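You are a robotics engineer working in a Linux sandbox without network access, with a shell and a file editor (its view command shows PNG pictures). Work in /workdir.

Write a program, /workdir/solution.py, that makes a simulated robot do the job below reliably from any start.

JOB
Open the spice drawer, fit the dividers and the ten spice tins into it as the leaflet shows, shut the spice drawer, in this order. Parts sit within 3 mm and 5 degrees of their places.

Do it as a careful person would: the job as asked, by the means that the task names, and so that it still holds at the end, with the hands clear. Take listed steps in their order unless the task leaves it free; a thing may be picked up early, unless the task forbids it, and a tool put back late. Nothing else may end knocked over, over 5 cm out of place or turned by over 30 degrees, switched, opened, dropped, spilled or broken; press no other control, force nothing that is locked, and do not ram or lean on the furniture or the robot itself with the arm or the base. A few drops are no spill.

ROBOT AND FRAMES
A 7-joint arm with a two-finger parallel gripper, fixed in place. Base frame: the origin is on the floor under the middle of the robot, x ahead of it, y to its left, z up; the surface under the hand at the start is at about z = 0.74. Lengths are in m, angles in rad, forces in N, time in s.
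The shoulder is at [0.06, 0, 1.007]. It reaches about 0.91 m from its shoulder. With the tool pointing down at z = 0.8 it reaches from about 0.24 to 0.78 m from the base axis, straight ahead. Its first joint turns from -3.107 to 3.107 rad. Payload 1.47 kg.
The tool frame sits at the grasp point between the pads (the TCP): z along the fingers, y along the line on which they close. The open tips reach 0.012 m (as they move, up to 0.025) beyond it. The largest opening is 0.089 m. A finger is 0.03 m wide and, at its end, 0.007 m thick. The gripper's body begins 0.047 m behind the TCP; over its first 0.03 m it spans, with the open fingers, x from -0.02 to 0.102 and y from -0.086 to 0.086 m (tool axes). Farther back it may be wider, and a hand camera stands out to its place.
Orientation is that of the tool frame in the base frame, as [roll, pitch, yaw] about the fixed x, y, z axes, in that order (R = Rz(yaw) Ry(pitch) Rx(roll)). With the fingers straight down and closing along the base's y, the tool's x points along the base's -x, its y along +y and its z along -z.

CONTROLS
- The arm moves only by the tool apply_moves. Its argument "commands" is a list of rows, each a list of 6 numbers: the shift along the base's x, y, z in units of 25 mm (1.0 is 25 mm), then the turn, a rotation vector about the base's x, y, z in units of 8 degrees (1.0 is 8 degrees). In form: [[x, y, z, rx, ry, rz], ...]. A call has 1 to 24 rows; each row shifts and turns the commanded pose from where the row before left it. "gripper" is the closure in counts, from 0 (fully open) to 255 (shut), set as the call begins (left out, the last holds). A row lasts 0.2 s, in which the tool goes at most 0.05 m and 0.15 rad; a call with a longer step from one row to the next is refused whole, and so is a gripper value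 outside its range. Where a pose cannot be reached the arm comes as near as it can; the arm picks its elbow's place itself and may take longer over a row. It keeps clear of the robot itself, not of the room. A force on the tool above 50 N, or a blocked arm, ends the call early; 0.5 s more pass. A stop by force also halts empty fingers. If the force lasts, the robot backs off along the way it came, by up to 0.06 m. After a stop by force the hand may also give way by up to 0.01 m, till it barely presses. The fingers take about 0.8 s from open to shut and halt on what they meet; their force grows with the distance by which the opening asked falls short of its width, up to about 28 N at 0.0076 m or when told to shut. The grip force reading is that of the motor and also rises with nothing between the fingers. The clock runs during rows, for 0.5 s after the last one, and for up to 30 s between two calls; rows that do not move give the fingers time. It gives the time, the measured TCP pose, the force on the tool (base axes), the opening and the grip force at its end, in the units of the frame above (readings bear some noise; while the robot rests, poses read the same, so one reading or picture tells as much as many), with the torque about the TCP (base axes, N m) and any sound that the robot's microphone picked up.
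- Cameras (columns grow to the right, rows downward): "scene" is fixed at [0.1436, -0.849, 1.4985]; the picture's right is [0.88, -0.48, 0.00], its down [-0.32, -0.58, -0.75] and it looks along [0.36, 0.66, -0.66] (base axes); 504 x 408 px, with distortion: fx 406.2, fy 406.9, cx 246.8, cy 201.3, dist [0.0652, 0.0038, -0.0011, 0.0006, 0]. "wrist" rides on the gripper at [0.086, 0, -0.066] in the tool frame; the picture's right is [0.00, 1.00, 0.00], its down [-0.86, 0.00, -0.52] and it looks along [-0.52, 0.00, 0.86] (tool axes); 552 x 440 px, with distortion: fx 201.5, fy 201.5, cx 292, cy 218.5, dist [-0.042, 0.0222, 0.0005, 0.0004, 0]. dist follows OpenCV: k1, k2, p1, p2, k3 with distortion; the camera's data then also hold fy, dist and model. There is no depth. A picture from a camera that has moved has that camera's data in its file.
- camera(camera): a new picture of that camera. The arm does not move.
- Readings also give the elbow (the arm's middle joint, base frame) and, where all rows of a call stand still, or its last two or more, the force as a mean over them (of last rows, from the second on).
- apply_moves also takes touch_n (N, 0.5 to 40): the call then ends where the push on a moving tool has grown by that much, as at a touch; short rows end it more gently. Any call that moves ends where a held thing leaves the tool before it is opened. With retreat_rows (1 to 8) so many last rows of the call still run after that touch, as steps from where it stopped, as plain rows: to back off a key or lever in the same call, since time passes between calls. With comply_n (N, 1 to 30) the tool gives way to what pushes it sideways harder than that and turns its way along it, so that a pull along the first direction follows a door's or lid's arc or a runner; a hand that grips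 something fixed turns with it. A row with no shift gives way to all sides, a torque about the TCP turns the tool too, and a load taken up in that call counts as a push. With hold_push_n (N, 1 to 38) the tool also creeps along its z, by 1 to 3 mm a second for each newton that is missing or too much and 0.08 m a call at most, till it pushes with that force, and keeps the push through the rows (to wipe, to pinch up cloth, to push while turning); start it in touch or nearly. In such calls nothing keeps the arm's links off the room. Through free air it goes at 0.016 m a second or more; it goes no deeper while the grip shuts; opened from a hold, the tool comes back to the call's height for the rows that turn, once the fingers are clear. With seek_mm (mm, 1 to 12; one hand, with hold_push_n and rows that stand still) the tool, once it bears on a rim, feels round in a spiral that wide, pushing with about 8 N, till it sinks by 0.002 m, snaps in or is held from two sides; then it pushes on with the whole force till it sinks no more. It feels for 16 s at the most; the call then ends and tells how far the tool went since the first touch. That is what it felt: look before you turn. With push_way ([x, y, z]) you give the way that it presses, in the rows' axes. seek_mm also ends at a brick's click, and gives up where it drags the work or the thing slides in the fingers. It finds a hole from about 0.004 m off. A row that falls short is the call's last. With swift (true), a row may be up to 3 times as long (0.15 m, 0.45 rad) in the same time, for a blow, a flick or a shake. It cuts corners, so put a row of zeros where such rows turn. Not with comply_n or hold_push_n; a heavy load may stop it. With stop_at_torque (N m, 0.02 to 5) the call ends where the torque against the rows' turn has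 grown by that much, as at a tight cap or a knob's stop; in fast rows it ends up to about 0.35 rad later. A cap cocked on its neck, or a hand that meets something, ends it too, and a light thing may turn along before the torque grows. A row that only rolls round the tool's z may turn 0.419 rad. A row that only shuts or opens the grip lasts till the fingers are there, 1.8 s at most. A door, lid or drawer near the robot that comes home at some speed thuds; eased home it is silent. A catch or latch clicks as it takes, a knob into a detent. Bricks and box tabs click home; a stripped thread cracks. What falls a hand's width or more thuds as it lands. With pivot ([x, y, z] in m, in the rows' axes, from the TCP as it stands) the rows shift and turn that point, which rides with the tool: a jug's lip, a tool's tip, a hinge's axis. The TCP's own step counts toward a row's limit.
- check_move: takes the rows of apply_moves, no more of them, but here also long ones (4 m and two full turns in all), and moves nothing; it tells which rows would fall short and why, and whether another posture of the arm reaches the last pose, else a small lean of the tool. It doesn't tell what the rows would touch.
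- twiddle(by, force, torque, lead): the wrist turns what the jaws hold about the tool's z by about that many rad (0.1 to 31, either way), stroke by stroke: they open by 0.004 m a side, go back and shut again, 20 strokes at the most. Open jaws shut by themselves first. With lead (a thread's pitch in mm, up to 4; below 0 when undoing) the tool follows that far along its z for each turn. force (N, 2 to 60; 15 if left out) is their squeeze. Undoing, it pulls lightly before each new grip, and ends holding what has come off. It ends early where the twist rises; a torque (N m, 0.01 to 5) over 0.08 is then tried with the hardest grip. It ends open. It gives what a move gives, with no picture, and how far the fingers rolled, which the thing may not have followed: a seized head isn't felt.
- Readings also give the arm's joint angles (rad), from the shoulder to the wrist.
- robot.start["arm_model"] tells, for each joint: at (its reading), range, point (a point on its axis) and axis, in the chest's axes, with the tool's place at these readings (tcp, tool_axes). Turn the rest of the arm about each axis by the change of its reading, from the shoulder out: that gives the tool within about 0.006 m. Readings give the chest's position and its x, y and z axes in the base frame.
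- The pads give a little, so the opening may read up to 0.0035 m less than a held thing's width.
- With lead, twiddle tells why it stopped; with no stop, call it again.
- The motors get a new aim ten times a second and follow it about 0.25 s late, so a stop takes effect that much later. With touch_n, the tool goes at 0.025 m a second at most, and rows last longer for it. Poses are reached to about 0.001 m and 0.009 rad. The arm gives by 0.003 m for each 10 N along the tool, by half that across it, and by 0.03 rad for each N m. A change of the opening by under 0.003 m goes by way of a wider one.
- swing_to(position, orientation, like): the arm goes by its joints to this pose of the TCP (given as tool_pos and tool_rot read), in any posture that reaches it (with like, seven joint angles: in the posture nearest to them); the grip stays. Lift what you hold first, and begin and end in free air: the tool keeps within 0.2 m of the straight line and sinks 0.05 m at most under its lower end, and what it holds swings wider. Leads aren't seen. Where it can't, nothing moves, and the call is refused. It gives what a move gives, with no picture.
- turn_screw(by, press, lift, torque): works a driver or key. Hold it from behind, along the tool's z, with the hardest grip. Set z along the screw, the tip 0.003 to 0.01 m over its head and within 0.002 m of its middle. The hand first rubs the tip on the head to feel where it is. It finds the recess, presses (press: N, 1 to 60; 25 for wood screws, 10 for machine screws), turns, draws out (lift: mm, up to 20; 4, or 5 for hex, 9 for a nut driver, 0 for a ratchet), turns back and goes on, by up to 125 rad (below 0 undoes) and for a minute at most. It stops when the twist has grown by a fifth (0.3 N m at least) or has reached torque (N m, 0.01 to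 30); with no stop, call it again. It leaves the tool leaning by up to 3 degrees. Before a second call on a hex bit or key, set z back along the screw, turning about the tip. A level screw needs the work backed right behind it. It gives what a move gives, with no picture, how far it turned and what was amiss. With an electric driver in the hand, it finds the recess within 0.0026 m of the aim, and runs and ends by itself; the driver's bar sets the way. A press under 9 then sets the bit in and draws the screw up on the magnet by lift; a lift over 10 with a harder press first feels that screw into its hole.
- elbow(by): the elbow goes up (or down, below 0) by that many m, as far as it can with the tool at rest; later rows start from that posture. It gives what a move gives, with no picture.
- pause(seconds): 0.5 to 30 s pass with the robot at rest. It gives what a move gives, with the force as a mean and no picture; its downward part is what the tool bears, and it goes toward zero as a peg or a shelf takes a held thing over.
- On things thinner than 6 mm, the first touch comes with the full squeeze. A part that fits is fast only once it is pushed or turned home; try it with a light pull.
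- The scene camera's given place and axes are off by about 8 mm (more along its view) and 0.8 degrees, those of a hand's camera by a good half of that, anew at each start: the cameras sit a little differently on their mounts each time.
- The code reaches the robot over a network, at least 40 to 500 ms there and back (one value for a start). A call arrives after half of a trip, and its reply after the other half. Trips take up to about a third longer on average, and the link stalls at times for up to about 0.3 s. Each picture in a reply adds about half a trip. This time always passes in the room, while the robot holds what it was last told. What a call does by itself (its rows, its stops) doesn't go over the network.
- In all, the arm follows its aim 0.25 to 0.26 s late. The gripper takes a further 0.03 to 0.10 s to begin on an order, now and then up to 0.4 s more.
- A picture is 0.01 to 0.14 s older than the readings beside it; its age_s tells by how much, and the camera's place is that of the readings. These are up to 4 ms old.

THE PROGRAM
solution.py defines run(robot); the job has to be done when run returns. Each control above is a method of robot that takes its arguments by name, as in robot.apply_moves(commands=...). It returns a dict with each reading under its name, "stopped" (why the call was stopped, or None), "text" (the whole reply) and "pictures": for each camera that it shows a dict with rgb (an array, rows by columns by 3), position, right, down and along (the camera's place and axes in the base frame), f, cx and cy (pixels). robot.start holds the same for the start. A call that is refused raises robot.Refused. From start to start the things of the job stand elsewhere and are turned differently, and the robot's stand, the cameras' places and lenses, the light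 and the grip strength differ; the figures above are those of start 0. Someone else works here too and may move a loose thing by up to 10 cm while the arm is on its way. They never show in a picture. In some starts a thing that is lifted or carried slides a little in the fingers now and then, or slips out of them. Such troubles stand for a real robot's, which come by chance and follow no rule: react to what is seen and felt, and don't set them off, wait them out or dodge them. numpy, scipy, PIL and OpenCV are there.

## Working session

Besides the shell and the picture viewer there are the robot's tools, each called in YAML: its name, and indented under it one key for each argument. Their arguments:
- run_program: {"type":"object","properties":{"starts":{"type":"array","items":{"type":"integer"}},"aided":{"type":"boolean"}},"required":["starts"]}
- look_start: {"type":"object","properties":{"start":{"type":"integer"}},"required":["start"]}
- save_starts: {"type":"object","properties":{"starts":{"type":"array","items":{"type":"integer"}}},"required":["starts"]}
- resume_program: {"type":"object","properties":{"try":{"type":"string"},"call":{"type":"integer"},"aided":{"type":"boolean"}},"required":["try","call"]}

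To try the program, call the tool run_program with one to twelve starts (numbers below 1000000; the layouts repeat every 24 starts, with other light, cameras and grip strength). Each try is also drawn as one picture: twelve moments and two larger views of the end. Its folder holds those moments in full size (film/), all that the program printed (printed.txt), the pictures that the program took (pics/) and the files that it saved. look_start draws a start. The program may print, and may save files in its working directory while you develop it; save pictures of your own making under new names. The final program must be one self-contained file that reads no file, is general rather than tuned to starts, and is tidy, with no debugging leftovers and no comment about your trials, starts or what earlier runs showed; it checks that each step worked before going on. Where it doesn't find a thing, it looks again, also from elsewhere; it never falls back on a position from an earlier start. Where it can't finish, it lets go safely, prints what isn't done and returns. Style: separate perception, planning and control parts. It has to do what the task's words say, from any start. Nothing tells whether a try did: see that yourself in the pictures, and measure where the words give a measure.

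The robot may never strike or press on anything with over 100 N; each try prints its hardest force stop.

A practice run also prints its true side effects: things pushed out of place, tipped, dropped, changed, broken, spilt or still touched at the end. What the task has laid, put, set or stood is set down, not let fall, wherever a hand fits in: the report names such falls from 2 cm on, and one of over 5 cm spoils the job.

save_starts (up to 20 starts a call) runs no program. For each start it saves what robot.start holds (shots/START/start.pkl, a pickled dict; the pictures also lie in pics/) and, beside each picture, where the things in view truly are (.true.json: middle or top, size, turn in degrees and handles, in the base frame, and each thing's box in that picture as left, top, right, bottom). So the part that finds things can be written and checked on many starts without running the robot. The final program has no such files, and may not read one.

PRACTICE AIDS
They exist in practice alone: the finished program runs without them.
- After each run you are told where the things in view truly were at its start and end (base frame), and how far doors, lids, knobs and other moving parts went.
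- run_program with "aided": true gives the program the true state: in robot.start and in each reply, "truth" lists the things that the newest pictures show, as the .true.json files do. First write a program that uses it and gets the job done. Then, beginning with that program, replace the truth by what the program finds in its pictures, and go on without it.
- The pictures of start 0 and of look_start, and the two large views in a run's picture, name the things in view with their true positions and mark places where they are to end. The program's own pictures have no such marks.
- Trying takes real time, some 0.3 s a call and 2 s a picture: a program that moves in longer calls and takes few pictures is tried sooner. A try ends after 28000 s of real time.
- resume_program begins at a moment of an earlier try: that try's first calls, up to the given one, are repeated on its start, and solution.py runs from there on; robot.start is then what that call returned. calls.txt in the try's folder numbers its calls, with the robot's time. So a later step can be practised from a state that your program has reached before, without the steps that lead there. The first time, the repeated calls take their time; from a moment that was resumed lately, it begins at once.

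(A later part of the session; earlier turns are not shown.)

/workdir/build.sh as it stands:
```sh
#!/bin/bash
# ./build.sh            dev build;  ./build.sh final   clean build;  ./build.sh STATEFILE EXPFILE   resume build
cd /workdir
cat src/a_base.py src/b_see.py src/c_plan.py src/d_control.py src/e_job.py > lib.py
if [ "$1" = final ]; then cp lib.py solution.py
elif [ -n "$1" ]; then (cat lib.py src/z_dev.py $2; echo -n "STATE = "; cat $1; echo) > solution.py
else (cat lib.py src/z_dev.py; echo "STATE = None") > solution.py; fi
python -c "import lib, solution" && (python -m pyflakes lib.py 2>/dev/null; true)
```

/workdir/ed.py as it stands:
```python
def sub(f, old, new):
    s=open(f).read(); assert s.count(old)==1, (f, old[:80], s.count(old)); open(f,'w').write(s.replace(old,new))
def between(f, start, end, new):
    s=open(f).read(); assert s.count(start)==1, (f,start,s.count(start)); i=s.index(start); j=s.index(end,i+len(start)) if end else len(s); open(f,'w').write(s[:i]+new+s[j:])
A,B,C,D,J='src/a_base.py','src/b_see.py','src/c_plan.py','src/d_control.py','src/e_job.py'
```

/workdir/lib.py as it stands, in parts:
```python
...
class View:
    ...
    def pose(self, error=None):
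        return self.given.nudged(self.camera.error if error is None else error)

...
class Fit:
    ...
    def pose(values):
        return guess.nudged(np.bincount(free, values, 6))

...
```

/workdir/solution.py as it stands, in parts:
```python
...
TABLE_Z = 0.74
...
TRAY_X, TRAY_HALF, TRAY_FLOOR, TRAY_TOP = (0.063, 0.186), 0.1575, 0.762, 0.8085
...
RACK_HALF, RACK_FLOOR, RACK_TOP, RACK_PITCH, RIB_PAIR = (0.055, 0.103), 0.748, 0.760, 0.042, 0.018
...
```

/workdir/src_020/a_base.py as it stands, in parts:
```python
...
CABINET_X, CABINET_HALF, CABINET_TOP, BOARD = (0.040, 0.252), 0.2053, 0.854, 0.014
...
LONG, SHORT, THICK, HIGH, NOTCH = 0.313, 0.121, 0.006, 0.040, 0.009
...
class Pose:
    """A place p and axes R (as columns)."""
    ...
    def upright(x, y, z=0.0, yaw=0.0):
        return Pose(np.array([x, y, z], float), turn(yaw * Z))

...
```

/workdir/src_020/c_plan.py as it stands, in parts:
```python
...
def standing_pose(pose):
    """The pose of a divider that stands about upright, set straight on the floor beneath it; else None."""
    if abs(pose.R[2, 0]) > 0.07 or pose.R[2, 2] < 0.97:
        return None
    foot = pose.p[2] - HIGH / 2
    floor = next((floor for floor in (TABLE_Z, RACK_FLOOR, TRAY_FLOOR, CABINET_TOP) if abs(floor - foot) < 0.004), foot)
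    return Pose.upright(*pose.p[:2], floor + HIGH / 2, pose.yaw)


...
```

```bash
cd /workdir && cat src/e_job.py | sed -n 1,360p
```

```text
# ======================================================================================
# The job
# ======================================================================================

# Where the hand looks from, in the cabinet's frame: x, y, z and the yaw of its camera.
CABINET_VIEWS = [(-0.02, -0.14, 1.02, np.pi / 2), (0.0, 0.0, 1.0, np.pi), (-0.02, 0.14, 1.02, -np.pi / 2)]
LEAFLET_VIEWS = [(-0.03, 0.29, 1.0, -np.pi / 2), (0.02, 0.24, 0.97, -np.pi / 2), (0.0, 0.15, 1.0, np.pi / 2)]
TIN_VIEWS = [(-0.09, -0.06, 1.0, np.pi), (-0.06, -0.38, 1.0, 2.5), (0.06, -0.36, 1.0, np.pi / 2)]
FURTHER_VIEWS = [[(-0.1, 0.3, 1.0, np.pi)], [(-0.12, -0.2, 0.95, np.pi / 2), (-0.15, -0.5, 0.95, 2.3)], [(0.12, -0.3, 0.98, 1.2)],
                 [(0.0, 0.35, 1.0, -np.pi / 2), (-0.15, 0.1, 0.98, -np.pi / 2)]]
DRAWER_VIEWS = [(-0.07, -0.03, 0.94, -np.pi / 2), (-0.09, 0.0, 0.93, np.pi), (-0.07, 0.03, 0.94, np.pi / 2)]


class Job:
    def __init__(self, robot):
        self.arm, self.world = Arm(robot), World()
        self.first_scene = View(robot.start["pictures"]["scene"], Camera())
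        self.plan = None            # the tins' names, cell by cell
        self.rack_home = None       # where the rack stood at first
        self.shut_views = []

    # ---- Getting about ----

    def travel(self, goal, opening=None, load=np.zeros((0, 3)), without=()):
        arm = self.arm
        for attempt in range(3):
            if attempt == 2 or (arm.contorted and not arm.gripped):
                self.go_home()
            route = plan_route(arm.aim, goal, max(arm.opening, opening or 0), self.world.obstacles(without), load)
            if arm.move(route, opening=opening):
                raise Unfinished("the arm met something on its way")
            if np.linalg.norm(arm.pose.p - route[-1].p) < 0.012:
                return

    def rise(self, by, stride=None):
        self.arm.move([drawn_in(self.arm.aim.shifted(by * Z))], stride)

    def go_home(self):
        self.arm.move([drawn_in(self.arm.pose.at_height(max(self.arm.pose.p[2], 1.04)))])
        self.arm.swing(self.world.cabinet.world((-0.17, 0.05, 1.1)))

    def look_with(self, tool):
        self.travel(tool, None if self.arm.gripped else FULL_OPENING)
        return self.arm.look()

    def look_from(self, x, y, z, yaw):
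        return self.look_with(viewpoint(self.world.cabinet.world((x, y, z)), self.world.cabinet.yaw + yaw))

    def look_round(self, point, spin):
        return [self.look_with(tool) for tool in viewpoints_round(point, self.world.obstacles(), spin)]

    def take(self, grasp, width, opening, tolerance=0.0015):
        """Come down round a part and grip it; tells whether it is held."""
        arm = self.arm
        if not arm.move([grasp.shifted(0.03 * Z)], touch=8, opening=opening):
            arm.settle(grasp.shifted(0.03 * Z), 0.0025, tries=2)
            arm.move([grasp], touch=4)
        if arm.pose.p[2] < grasp.p[2] + 0.004:
            arm.settle(grasp, tolerance, tries=2)
            if arm.squeeze(width):
                return True
            arm.open(opening)
        self.rise(HOVER)
        return False

    # ---- Finding things ----

    def find_cabinet(self):
        """Find the cabinet from afar, then measure it, and the wrist camera's mount, from three sides."""
        world, views = self.world, [self.first_scene]
        for _ in range(3):
            world.cabinet, score = search_cabinet(views)
            self.go_home()
            if score < 0.7:
                world.cabinet, _ = search_cabinet([self.arm.look_at_scene()])
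            for _ in range(2):
                guess, self.shut_views = world.cabinet, [self.look_from(*spot) for spot in CABINET_VIEWS]
                world.cabinet, fit = fit_cabinet(self.shut_views, search_cabinet(self.shut_views, guess)[0])
                if np.linalg.norm(world.cabinet.p - guess.p) < 0.025 or fit.support < 0.5:
                    break
            if fit.support > 0.68:
                world.white = table_colour(self.shut_views, world.cabinet, 0.0)
                return
            self.arm.camera.error, views = np.zeros(6), []
            for angle in np.radians([-60, -15, 30, 75]):
                self.arm.move([drawn_in(self.arm.pose.at_height(1.15))])
                self.arm.swing(SHOULDER + 0.55 * heading(angle) + 0.15 * Z)
                views.append(self.arm.look())
        raise Unfinished("the spice drawer was not found")

    def read_leaflet(self):
        for spot in LEAFLET_VIEWS:
            self.shut_views.append(self.look_from(*spot))
            if self.world.rack is None:
                self.spot_rack(self.shut_views[-1])
            self.plan = read_plan(self.shut_views[-1], self.world.cabinet, self.world.white)
            if self.plan:
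                return
        raise Unfinished("the leaflet could not be read")

    def spot_rack(self, view, near=None):
        """Look for the rack in a view, on the cabinet's left or near a guess; tells whether it is there."""
        world = self.world
        if near is None:
            plane, yaws = Plane(world.cabinet, (-0.42, 0.3), (-0.1, 0.65), 0.003), world.cabinet.yaw + np.radians(np.arange(-60, 61, 2))
        else:
            plane, yaws = Plane(near, (-0.2, 0.2), (-0.2, 0.2), 0.002), near.yaw + np.radians(np.arange(-14, 15, 2))
        rack, score = locate_rack(view, plane, yaws, world.racked, world.white, world.hiders())
        if score > 0.4:
            world.rack = rack
        return score > 0.4

    def find_rack(self):
        for spot in [(-0.1, 0.3, 1.02, np.pi), *LEAFLET_VIEWS]:
            if self.spot_rack(self.look_from(*spot)):
                return
        raise Unfinished("the rack with the dividers was not found")

    def look_at_rack(self):
        """Look from above whether the rack is still near its place."""
        self.travel(rack_grasp(self.world.rack).shifted(0.1 * Z), RIB_PAIR + 0.011)
        return self.spot_rack(self.arm.look(), self.world.rack)

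    def find_tins(self, names, at_hand=()):
        """Look over the table till these tins are all found, beginning with the views at hand."""
        world, missing, views = self.world, set(names), []
        plane = Plane(world.cabinet.at_height(TABLE_Z + TIN_HEIGHT), (TABLE_X[0] - 0.02, 0.38), (TABLE_Y[0] - 0.02, TABLE_Y[1]), 0.002)
        for spots in [TIN_VIEWS, *FURTHER_VIEWS]:
            views += at_hand if at_hand and not views else [self.look_from(*spot) for spot in spots]
            found = locate_tins(views, plane, names, world.white, world.hiders(names) + world.rack_solids())
            world.tins.update(found)
            missing -= set(found)
            if missing <= set(world.tins):
                break
        for name in sorted(missing):
            self.find_tin(name, world.tins[name].p if name in world.tins else world.cabinet.world((-0.1, -0.3, TRAY_FLOOR)))

    def spot_tin(self, name, within):
        """Look for an upright tin near where it is thought to be; tells whether it is there."""
        world, view = self.world, self.arm.look()
        if world.in_tray(world.tins[name]):
            self.check_slide(view)
        plane = Plane(world.tins[name].shifted(TIN_HEIGHT / 2 * Z), (-within, within), (-within, within), 0.0015)
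        found = locate_tins([view], plane, [name], world.white, world.hiders([name]))
        world.tins.update(found)
        return bool(found)

    def search(self, locate, near, what):
        """Look round a point, round whatever is glimpsed from there and then elsewhere, till locate is sure of a pose."""
        if self.world.slide > 0.002:
            self.look_at_drawer()
        for point in search_points(self.world, near):
            for spin in (0.0, 0.4, -0.4):
                pose, sure = locate(self.look_round(point, spin), point)
                if pose is None:
                    break
                if sure and np.linalg.norm(pose.p - point) < 0.06:
                    return pose
                point = pose.p
        raise Unfinished(f"{what} was not found")

    def find_tin(self, name, near):
        """Find a tin however it stands or lies."""
        world = self.world

        def locate(views, point):
            plane = Plane(Pose.upright(*point[:2], TABLE_Z + TIN_HEIGHT), (-0.25, 0.25), (-0.25, 0.25), 0.002)
            hiders = world.hiders([name]) + world.rack_solids()
            standing = locate_tins(views, plane, [name], world.white, hiders)
            if standing:
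                return standing[name], True
            return locate_fallen_tin(views, point, name, world.white, world.backdrop(name), hiders + [table_solid(world.cabinet)])

        world.tins[name] = self.search(locate, near, f"the {name} tin")

    def find_stray(self, stray):
        """Find a loose divider however it stands or lies."""
        def locate(views, point):
            return locate_fallen_divider(views, point, stray.length, self.world.white, self.world.backdrop(stray))

        if stray.setbacks and not keeps_off(stray.solid.surface(), self.world.rack_solids(), 0.03):
            self.look_at_rack()
        stray.pose, stray.stale = self.search(locate, stray.pose.p, "a divider"), False

    def check_slide(self, view, solids=()):
        world = self.world
        slide = locate_drawer(view, world.cabinet, world.slide, [*world.tin_solids(), *solids])
        if slide is not None:
            world.move_drawer(slide)

    def look_at_drawer(self):
        self.check_slide(self.look_from(-0.09, 0.0, 0.97, np.pi))

    # ---- Parts that have fallen ----

    def leave_slipped(self):
        """Take the hand away from a part that has left it; gives the point at which to look for that."""
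        beneath = self.arm.pose.at_height(TRAY_FLOOR).p
        self.rise(HOVER, self.arm.SLOW)
        return beneath

    def reach_in(self, grasp):
        """Bring the hand towards a grasp along its own axis; tells whether it got there, or nearly."""
        arm = self.arm
        self.travel(backed_off(grasp.tool, HOVER), grasp.opening)
        if not arm.move([backed_off(grasp.tool, 0.025)], arm.SLOW, touch=3):
            arm.settle(backed_off(grasp.tool, 0.025), 0.001, tries=3)
            arm.move([backed_off(grasp.tool, -0.008 if grasp.width == HIGH else 0)], 0.003, touch=3)
        return grasp.tool.local(arm.pose.p)[2] > (-0.0005 if grasp.width == HIGH else -0.005)

    def grip_fallen(self, solid, grasp):
        """Grip a part however it lies; gives its pose in the tool's frame, or None."""
        arm = self.arm
        if self.reach_in(grasp):
            if arm.squeeze(grasp.width):
                return squared_up(arm.pose.inverse() @ solid.pose, grasp.width)
            arm.open(grasp.opening)
        arm.move([drawn_in(backed_off(arm.aim, HOVER))], arm.SLOW)
        return None

    def shift_fallen(self, solid, obstacles):
        """Push a part that lies where it cannot be gripped."""
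        arm, (start, stroke) = self.arm, plan_push(solid, obstacles)
        if start is None:
            return
        if self.reach_in(start):
            arm.move([start.tool.shifted(stroke)], 0.003, touch=6)
            arm.move([arm.aim.shifted(-0.005 * unit(stroke))])
        arm.move([drawn_in(backed_off(arm.aim, HOVER))], arm.SLOW)

    def lift_out(self):
        """Lift the held part from among its neighbours, upward or along the hand, and let go if it is caught there."""
        arm = self.arm
        if all(arm.move([drawn_in(arm.aim.shifted(0.045 * way))], 0.005, touch=8) for way in (Z, -arm.aim.R[:, 2])):
            arm.open(arm.gripped + 0.006)
            arm.move([drawn_in(backed_off(arm.aim, 0.03))], arm.SLOW)
            raise Slipped

    # ---- The rack ----

    def drag_rack(self, goal, tolerance=0.01):
        arm, world = self.arm, self.world
        for _ in range(5):
            expected = world.rack
            if not self.look_at_rack():
                self.find_rack()
            elif np.linalg.norm(world.rack.world((0, 0.1, 0)) - goal.world((0, 0.1, 0))) + np.linalg.norm(world.rack.p - goal.p) < tolerance:
                return
            elif np.linalg.norm(world.rack.p - expected.p) < 0.015 and self.take(rack_grasp(world.rack), RIB_PAIR, RIB_PAIR + 0.011):
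                held = arm.pose.inverse() @ world.rack
                try:
                    arm.move([goal @ held.inverse()], arm.SLOW, touch=12)
                    arm.settle(goal @ held.inverse(), 0.002, tries=1)
                except Slipped:
                    pass
                world.rack = Pose.upright(*(arm.pose @ held).p[:2], 0, (arm.pose @ held).yaw)
                arm.open(RIB_PAIR + 0.011)
        raise Unfinished("the rack could not be moved")

    def make_way(self):
        """Move the rack and the tins out of the drawer's way, and look that it is clear."""
        world = self.world
        for _ in range(8):
            place = plan_rack_place(world)
            if place is None:
                raise Unfinished("there is no room for the rack beside the open drawer")
            in_way, rack_stays = tins_to_move(world), np.allclose(place.p, world.rack.p) and np.allclose(place.R, world.rack.R)
            if rack_stays and not in_way:
                return
            if not rack_stays:
                self.drag_rack(place)
            for name in in_way:
                self.park_tin(name)
            self.find_tins(list(TIN_COLOURS))
        raise Unfinished("the drawer's way could not be cleared")

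    def return_rack(self):
        self.drag_rack(self.rack_home, 0.025)

    # ---- The drawer ----

    def slide_drawer(self, slide):
        """Take the handle, bring the drawer near one end of its travel and ease it against the stop."""
        arm, world = self.arm, self.world
        grasp = handle_grasp(world.cabinet, world.slide)
        self.travel(grasp.shifted(0.09 * Z), HANDLE_OPENING)
        if not self.take(grasp, 2 * HANDLE_RADIUS, HANDLE_OPENING, 0.002):
            return
        start, before, outward = arm.aim, world.slide, -world.cabinet.R[:, 0]
        beyond = 0.004 if slide else -0.004
        try:
            for _ in range(3):
                if not arm.move([start.shifted((slide - before - 2 * beyond) * outward)], touch=12):
                    break
            arm.move([start.shifted((slide - before + beyond) * outward)], arm.CREEP / 2, touch=5)
        except Slipped:
            pass
        world.move_drawer(float(np.clip(before + (arm.pose.p - start.p) @ outward, 0, TRAVEL)))
        arm.open(HANDLE_OPENING)
        self.rise(0.09)

    def open_drawer(self):
        world = self.world
        for _ in range(3):
            self.slide_drawer(TRAVEL)
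            if world.slide > TRAVEL - 0.01:
                views = [self.look_from(*spot) for spot in DRAWER_VIEWS]
                world.cabinet, slide, fit = calibrate(self.shut_views, views, world.cabinet, world.slide, (6, 4, 3, 2, 2), world.tin_solids())
                world.move_drawer(slide)
                if fit.support > 0.6 and slide > TRAVEL - 0.005:
                    return
        raise Unfinished("the drawer did not open")

    def keep_drawer_open(self):
        if self.world.slide < TRAVEL - 0.006:
            self.look_at_drawer()
        if self.world.slide < TRAVEL - 0.006:
            self.slide_drawer(TRAVEL)

    def shut_drawer(self):
        world = self.world
        for _ in range(3):
            self.slide_drawer(0.0)
            self.check_slide(self.look_from(-0.06, 0.0, 0.93, -np.pi / 2))
            if world.slide < 0.002:
                return
        raise Unfinished("the drawer did not shut")

    # ---- The dividers ----

    def take_standing(self, planned, expected, length, view, without=()):
        """Grip an upright divider that the view shows near its expected pose; gives its pose in the tool's frame, or None."""
        arm, world = self.arm, self.world
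        pose, fit = fit_standing_divider([wood_view(view, world.white)], expected, length, world.hiders(without))
        if fit.support < 0.7 or np.linalg.norm(pose.p - expected.p) > 0.008 or abs(wrap(pose.yaw - expected.yaw)) > 0.1:
            return None
        if not self.take(pose @ expected.inverse() @ planned, THICK, DIVIDER_OPENING):
            return None
        return arm.pose.inverse() @ Pose.upright(*pose.p, hand_angles(arm.pose)[0])

    def take_racked(self, slot):
        """Grip a divider in the rack; one that does not stand there as it should counts as loose from then on."""
        world, expected = self.world, self.world.rack
        planned, held = racked_grasp(world, slot), None
        if planned is not None:
            self.travel(planned.shifted(HOVER * Z), DIVIDER_OPENING)
            view = self.arm.look()
            if self.spot_rack(view, expected) and np.linalg.norm(world.rack.p - expected.p) > 0.012:
                return None
            held = self.take_standing(world.rack @ expected.inverse() @ planned, rack_slot(world.rack, slot), world.racked[slot], view)
        stray = Stray(rack_slot(world.rack, slot), world.racked.pop(slot), stale=True)
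        if held is None:
            world.strays.append(stray)
        else:
            self.rise(0.025, self.arm.SLOW)
        return held

    def rest_divider(self, held, length):
        """Put the held divider down on the cabinet's top, minding that it may hang lower than it is thought to."""
```

```bash
cd /workdir && cat src/e_job.py | sed -n 360,709p
```

```text
        """Put the held divider down on the cabinet's top, minding that it may hang lower than it is thought to."""
        arm, world = self.arm, self.world
        place, width = resting_place(world, length, held), arm.gripped
        tool = place @ held.inverse()
        self.travel(tool.shifted(0.07 * Z), load=Box(held, (length / 2, THICK, HIGH / 2 + 0.04)).surface())
        for _ in range(2):
            arm.move([tool.shifted(-0.02 * Z)], 0.004, touch=7)
            if arm.pose.p[2] < tool.p[2] + 0.004:
                break
        arm.open(width + 0.005)
        arm.open(width + 0.022)
        arm.move([drawn_in(backed_off(arm.aim, 0.035))], 0.005)
        world.strays.append(Stray(place, length, stale=True))

    def turn_up(self, held, length):
        """Lay a divider that is held flat on the drawer's front and grip its upper edge; gives its pose in the tool's frame."""
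        arm, world = self.arm, self.world
        self.travel((ledge_place(world, length, held) @ held.inverse()).shifted(0.025 * Z), load=divider_solid(held, length).surface())
        self.check_slide(arm.look(), [divider_solid(arm.pose @ held, length)])
        place = ledge_place(world, length, held)
        tool = place @ held.inverse()
        if not arm.move([tool.shifted(0.008 * Z)], 0.004, touch=3):
            arm.settle(tool.shifted(0.008 * Z), 0.001)
            arm.move([tool.shifted(-0.008 * Z)], arm.CREEP, touch=3)
        arm.open(FLAT_OPENING)
        self.rise(0.03, arm.SLOW)
        grasp = ledge_grasp(world, place)
        self.travel(backed_off(grasp, 0.04), LEDGE_OPENING)
        if not arm.move([grasp], 0.004, touch=3):
            arm.settle(grasp, 0.001)
            arm.move([grasp], opening=0.0, dwell=3)
            self.rise(0.03, arm.SLOW)
            if arm.squeeze(THICK):
                return Pose((tip_reach(THICK) - LEDGE_GRIP + HIGH / 2) * Z, np.diag([-1.0, 1.0, -1.0]))
        arm.move([backed_off(arm.aim, 0.04)], arm.SLOW)
        raise Slipped

    def right_divider(self, stray, grasp):
        """Pick up a divider however it lies and stand it up, or else come a step nearer to that."""
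        held = self.grip_fallen(stray.solid, grasp)
        if held is None:
            stray.setbacks, stray.stale = stray.setbacks + 1, True
            return
        self.world.strays.remove(stray)
        self.lift_out()
        if grasp.width == HIGH and self.world.slide > TRAVEL - 0.02:
            held = self.turn_up(held, stray.length)
        self.rest_divider(held, stray.length)

    def free_divider(self, stray):
        """Give a cramped divider room: move the rack or the drawer away from it, or else it from its neighbours."""
        world = self.world
        place = plan_rack_retreat(world, stray)
        if place is not None:
            self.drag_rack(place)
        elif is_cramped_by_drawer(world, stray):
            self.slide_drawer(AJAR)
            self.find_stray(stray)
            grasp = plan_grasp(stray.solid, world.solids([stray]))
            if grasp is not None:
                self.right_divider(stray, grasp)
        else:
            self.shift_fallen(stray.solid, world.solids([stray]))
        stray.setbacks, stray.stale = min(stray.setbacks, 2), True

    def take_stray(self, stray, planned):
        """Grip a loose divider that stands upright; gives its pose in the tool's frame, or None."""
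        self.travel(planned.shifted(HOVER * Z), DIVIDER_OPENING)
        held = self.take_standing(planned, standing_pose(stray.pose), stray.length, self.arm.look(), [stray])
        if held is None:
            stray.setbacks, stray.stale = stray.setbacks + 1, True
        else:
            self.world.strays.remove(stray)
            self.rise(0.025, self.arm.SLOW)
        return held

    def fetch_divider(self, length):
        """Get a divider of this length into the hand, or else come a step nearer to that; gives its pose in the tool's frame, or None."""
        world = self.world
        strays = [stray for stray in world.strays if stray.length == length]
        for stray in sorted(strays, key=lambda stray: not world.blocks_tray(stray)):
            planned = stray_grasp(world, stray)
            if planned is not None:
                return self.take_stray(stray, planned)
            grasp = plan_grasp(stray.solid, world.solids([stray]), stray.setbacks) if stray.setbacks < 4 else None
            if grasp is not None:
                self.right_divider(stray, grasp)
                return None
            stray.stale = True
            if world.blocks_tray(stray):
                self.free_divider(stray)
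                return None
        slots = [slot for slot in sorted(world.racked, reverse=True) if world.racked[slot] == length]
        free = [slot for slot in slots if racked_grasp(world, slot)]
        if free or not strays:
            return self.take_racked((free or slots)[0])
        self.free_divider(strays[0])
        return None

    def see_held_divider(self, held, length):
        """The held divider's pose in the tool's frame as the camera shows it, or None if it has swung out of its place."""
        view = self.arm.look()
        pose, fit = fit_held(wood_view(view, self.world.white), view.tool @ held, partial(divider_outline, length),
                             partial(divider_solid, length=length), edge_on=length == SHORT)
        self.check_slide(view, [divider_solid(pose, length)])
        return view.tool.inverse() @ pose if fit.support > 0.6 else held if fit.support > 0.4 else None

    def ease_in(self, held):
        """Work the held divider down past the tray's rim, giving way wherever it catches; tells whether it is through."""
        arm, step = self.arm, -0.0007 * Z
        for _ in range(28):
            arm.move([arm.aim.shifted(step)], dwell=2)
            pose = arm.pose @ held
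            foot, along = pose.world(-HIGH / 2 * Z), pose.R[:, 0]
            if foot[2] < TRAY_TOP - 0.008:
                return True
            tipping = np.cross(along, Z) @ (arm.torque + np.cross(arm.pose.p - foot, arm.force))
            caught = np.sign(tipping) if abs(tipping) > 0.06 else 0
            load = max(abs(tipping) / 0.12, arm.force[2] / 3)
            step = 0.0002 * np.clip(arm.force, -5, 5) * (1, 1, 0) - 0.0005 * caught * along - 0.0015 * np.clip(1.5 - load, -0.5, 1) * Z
        return False

    def insert_divider(self, index, held):
        """Bring the held divider into its guides and down to the tray's floor; tells whether it got there."""
        arm, world = self.arm, self.world
        length = divider_places(world.drawer)[index][1]

        def tool_for(foot):
            return divider_places(world.drawer)[index][0].at_height(foot + HIGH / 2) @ held.inverse()

        for _ in range(3):
            self.travel(tool_for(PANEL_Z[1] + 0.012), load=sagging(divider_solid(held, length)))
            held = self.see_held_divider(held, length)
            if held is None:
                break
            arm.move([tool_for(TRAY_TOP + 0.011)], touch=3)
            arm.move([tool_for(TRAY_TOP - 0.009)], 0.0009, touch=1.8)
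            if self.ease_in(held):
                for _ in range(3):
                    arm.move([arm.aim.at_height(tool_for(TRAY_FLOOR - 0.004).p[2])], 0.003, touch=7)
                    if arm.pose.p[2] < tool_for(TRAY_FLOOR + 0.018).p[2]:
                        return True
            arm.move([arm.aim.at_height(tool_for(TRAY_TOP + 0.012).p[2])], arm.SLOW)
        return False

    def press_home(self, place):
        """Press a divider down with the shut fingertips; tells whether its top then is at its height."""
        arm = self.arm
        tool = hand_pose(place.p + (HIGH / 2 + tip_reach(0)) * Z, place.yaw)
        self.travel(tool.shifted(0.025 * Z), 0.0)
        for _ in range(3):
            arm.move([tool.shifted(-0.006 * Z)], 0.004, touch=8)
            miss = arm.pose.p[2] - tool.p[2]
            self.rise(0.012)
            if abs(miss) < 0.002:
                break
        self.rise(0.03)
        return abs(miss) < 0.002

    def fit_divider(self, index):
        arm, world = self.arm, self.world
        for _ in range(24):
            for stray in world.strays:
                if stray.stale:
                    self.find_stray(stray)
            self.keep_drawer_open()
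            place, length = divider_places(world.drawer)[index]
            placed = next((stray for stray in world.strays if stray.length == length and stray.setbacks < 2 and sits_in(stray.pose, place)), None)
            try:
                if placed is None:
                    held = self.fetch_divider(length)
                    if held is not None and self.insert_divider(index, held):
                        arm.open(DIVIDER_RELEASE)
                        self.rise(0.03)
                        world.strays.append(Stray(divider_places(world.drawer)[index][0], length))
                    elif held is not None:
                        self.rest_divider(held, length)
                elif self.press_home(place):
                    world.strays.remove(placed)
                    world.fitted.add(index)
                    return
                else:
                    placed.setbacks, placed.stale = placed.setbacks + 1, True
            except Slipped:
                world.strays.append(Stray(Pose.upright(*self.leave_slipped()), length, stale=True))
        raise Unfinished("a divider could not be fitted")

    # ---- The tins ----

    def take_tin(self, name, choose_grasp):
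        """Follow an upright tin to where it is now and grip it; gives its pose in the tool's frame, or None."""
        arm, world = self.arm, self.world
        for _ in range(4):
            planned, expected = choose_grasp(world, name), world.tins[name]
            if planned is None:
                break
            opening = TIN_RELEASE if world.in_tray(expected) else TIN_OPENING
            self.travel(planned.shifted(HOVER * Z), opening)
            if not self.spot_tin(name, 0.15):
                self.find_tin(name, expected.p)
            moved = world.tins[name].p - expected.p
            if np.linalg.norm(moved) < 0.006 and is_upright(world.tins[name]):
                if np.linalg.norm(arm.pose.p - planned.p) > HOVER + 0.01:
                    self.travel(planned.shifted(HOVER * Z), opening)
                if self.take(planned.shifted(moved), 2 * TIN_RADIUS, opening):
                    return arm.pose.inverse() @ Pose.upright(*world.tins[name].p, hand_angles(arm.pose)[0])
                self.find_tin(name, expected.p)
        return None

    def set_tin_down(self, name, tool, held, floor):
        """Lower the held tin, which may have slid down the fingers, till it rests on a floor and let go; tells whether it got that far."""
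        arm = self.arm
        if not all(arm.move([tool.shifted(0.004 * Z)], touch=3) for _ in range(2)):
            arm.move([tool.shifted(-0.007 * Z)], arm.CREEP, touch=2.5)
        if arm.pose.p[2] > tool.p[2] + (CELL_GRIP + 0.0015 if floor == TRAY_FLOOR else TABLE_GRIP + 0.006):
            return False
        arm.settle(tool.at_height(arm.pose.p[2] + 0.0005), 0.001 if floor == TRAY_FLOOR else 0.003, held.world([(0, 0, -TIN_HEIGHT / 2)]))
        self.world.tins[name] = Pose.upright(*(arm.pose @ held).p[:2], floor + TIN_HEIGHT / 2)
        arm.open(TIN_RELEASE)
        self.rise(0.016, 0.004)
        self.rise(HOVER - 0.016)
        return True

    def lay_tin_aside(self, name, held):
        taken = []
        for _ in range(3):
            tool = plan_parking(self.world, name, held, taken)
            if tool is None:
                break
            self.travel(tool.shifted(0.035 * Z), load=sagging(tin_solid(held)), without=[name])
            if self.set_tin_down(name, tool, held, TABLE_Z):
                return
            taken.append(tin_solid(tool @ held))
        raise Unfinished(f"there is no room for the {name} tin")

    def park_tin(self, name, setbacks=0):
        """Stand a tin on a free place of the table, or else come a step nearer to that."""
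        world = self.world
        try:
            held = self.take_tin(name, any_tin_grasp)
            if held is None:
                self.find_tin(name, world.tins[name].p)
                solid, others = tin_solid(world.tins[name]), world.solids([name])
                grasp = plan_grasp(solid, others, setbacks)
                if grasp is None:
                    self.shift_fallen(solid, others)
                else:
                    held = self.grip_fallen(solid, grasp)
                if held is None:
                    self.find_tin(name, solid.pose.p)
                    return
                self.lift_out()
            self.lay_tin_aside(name, held)
        except Slipped:
            self.find_tin(name, self.leave_slipped())

    def place_tin(self, name, cell, held):
        """Set the held tin into its cell; tells whether it went in."""
        arm, world = self.arm, self.world
        if self.tin_miss(name, cell) < 0.009 and self.set_tin_down(name, cell_place(world.drawer, cell) @ held.inverse(), held, TRAY_FLOOR):
            return True
        above = cell_place(world.drawer, cell).at_height(PANEL_Z[1] + TIN_HEIGHT / 2)
        self.travel(above @ held.inverse(), load=tin_solid(held).surface(), without=[name])
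        for attempt in range(3):
            view = arm.look()
            pose, fit = fit_held(view, view.tool @ held, tin_outline)
            slid = (view.tool @ held).local(pose.world(-TIN_HEIGHT / 2 * Z))[:2]
            if fit.support > 0.5 and (attempt or np.linalg.norm(slid) > 0.005):
                held = view.tool.inverse() @ pose
            self.check_slide(view, [tin_solid(pose)])
            tool = cell_place(world.drawer, cell) @ held.inverse()
            arm.move([tool.shifted(0.052 * Z)])
            if self.set_tin_down(name, tool, held, TRAY_FLOOR):
                return True
            arm.move([above @ held.inverse()])
        return False

    def tin_miss(self, name, cell):
        return np.linalg.norm(self.world.tins[name].p - cell_place(self.world.drawer, cell).p)

    def fit_tin(self, name, cell):
        for attempt in range(14):
            self.keep_drawer_open()
            held = self.take_tin(name, upright_tin_grasp)
            try:
                if held is None:
                    self.park_tin(name, attempt // 3)
                elif not self.place_tin(name, cell, held):
                    self.lay_tin_aside(name, held)
                elif self.spot_tin(name, 0.045) and self.tin_miss(name, cell) < 0.0018:
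                    return
            except Slipped:
                self.find_tin(name, self.leave_slipped())
        raise Unfinished(f"the {name} tin could not be fitted")

    def tin_stays(self, name, cell):
        """Whether a fitted tin is still seen at its place."""
        self.travel(upright_tin_grasp(self.world, name).shifted(HOVER * Z), TIN_RELEASE)
        return self.spot_tin(name, 0.045) and self.tin_miss(name, cell) < 0.0023

    # ---- The whole ----

    def survey(self):
        self.find_cabinet()
        self.read_leaflet()
        if self.world.rack is None:
            self.find_rack()
        self.rack_home = self.world.rack
        views = [self.look_from(*spot) for spot in TIN_VIEWS]
        self.shut_views += views
        self.world.cabinet, _ = fit_cabinet(self.shut_views, self.world.cabinet)
        self.find_tins(list(TIN_COLOURS), views)

    def fit_dividers(self):
        for index in range(5):
            self.fit_divider(index)

    def fit_tins(self):
        """Fit the tins, then look at each once more, as the later ones may have brushed the earlier."""
        due = cells = [(name, cell) for cell, name in enumerate(self.plan)]
        for _ in range(4):
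            for name, cell in due:
                self.fit_tin(name, cell)
            due = [(name, cell) for name, cell in cells if not self.tin_stays(name, cell)]
            if not due:
                return
        raise Unfinished("the tins do not stay at their places")

    def withdraw(self):
        """Set down whatever is still held, and take the hand away."""
        arm = self.arm
        if arm.gripped:
            width, arm.gripped = arm.gripped, None
            arm.move([arm.pose.at_height(TABLE_Z + 0.03)], touch=3)
            arm.open(width + 0.01)
        arm.move([drawn_in(arm.pose.at_height(max(arm.pose.p[2], 1.03)))])


def run(robot):
    job = Job(robot)
    steps = [("look over the table", job.survey), ("clear the drawer's way", job.make_way), ("open the drawer", job.open_drawer),
             ("fit the dividers", job.fit_dividers), ("fit the tins", job.fit_tins), ("shut the drawer", job.shut_drawer),
             ("put the rack back", job.return_rack)]
    try:
        while steps:
            steps[0][1]()
            print("Done:", steps.pop(0)[0])
    except Exception as trouble:
        print(f"Stopped: {trouble}. Not done:", "; ".join(step for step, _ in steps))
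    job.withdraw()
```

```bash
cd /workdir && python - <<'EOF'
from ed import *
sub(C, "if abs(pose.R[2, 0]) > 0.07 or pose.R[2, 2] < 0.97:", "if abs(pose.R[2, 0]) > 0.11 or pose.R[2, 2] < 0.97:")
sub(C, "if abs(floor - foot) < 0.004), foot)\n    return Pose.upright(*pose.p[:2], floor + HIGH / 2, pose.yaw)", "if abs(floor - foot) < (0.008 if floor == CABINET_TOP else 0.004)), foot)\n    return Pose.upright(*pose.p[:2], floor + HIGH / 2, pose.yaw)")
EOF
sed -n 380,404p src/c_plan.py; grep -n "TABLE_Z\b.*=\|RACK_FLOOR.*=\|TRAY_FLOOR.*=\|CABINET_TOP.*=" src/a_base.py | head
```

```text
    return None


def racked_grasp(world, slot, **options):
    others = replace(world, racked={k: length for k, length in world.racked.items() if k != slot})
    return divider_grasp(rack_slot(world.rack, slot), world.racked[slot], others.obstacles(), **options)


def standing_pose(pose):
    """The pose of a divider that stands about upright, set straight on the floor beneath it; else None."""
    if abs(pose.R[2, 0]) > 0.11 or pose.R[2, 2] < 0.97:
        return None
    foot = pose.p[2] - HIGH / 2
    floor = next((floor for floor in (TABLE_Z, RACK_FLOOR, TRAY_FLOOR, CABINET_TOP) if abs(floor - foot) < (0.008 if floor == CABINET_TOP else 0.004)), foot)
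    return Pose.upright(*pose.p[:2], floor + HIGH / 2, pose.yaw)


def stray_grasp(world, stray):
    """The usual grasp on a loose divider, if that stands upright and has not resisted it."""
    pose = standing_pose(stray.pose)
    if pose is None or stray.setbacks > 1:
        return None
    return divider_grasp(pose, stray.length, world.obstacles([stray]))


23:TABLE_Z = 0.74
25:CABINET_X, CABINET_HALF, CABINET_TOP, BOARD = (0.040, 0.252), 0.2053, 0.854, 0.014
28:TRAY_X, TRAY_HALF, TRAY_FLOOR, TRAY_TOP = (0.063, 0.186), 0.1575, 0.762, 0.8085
38:RACK_HALF, RACK_FLOOR, RACK_TOP, RACK_PITCH, RIB_PAIR = (0.055, 0.103), 0.748, 0.760, 0.042, 0.018
```

```bash
cd /workdir && python - <<'EOF'
from ed import *
sub(C, """    floor = next((floor for floor in (TABLE_Z, RACK_FLOOR, TRAY_FLOOR, CABINET_TOP) if abs(floor - foot) < (0.008 if floor == CABINET_TOP else 0.004)), foot)
""", """    floors = {TABLE_Z: 0.004, RACK_FLOOR: 0.004, TRAY_FLOOR: 0.004, CABINET_TOP: 0.008}
    floor = next((floor for floor, within in floors.items() if abs(floor - foot) < within), foot)
""")
EOF
./build.sh && cp -r src src_021 && tail -3 solution.py
```

```text
        setattr(Job, name, timed)
limit_time()
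STATE = None
```

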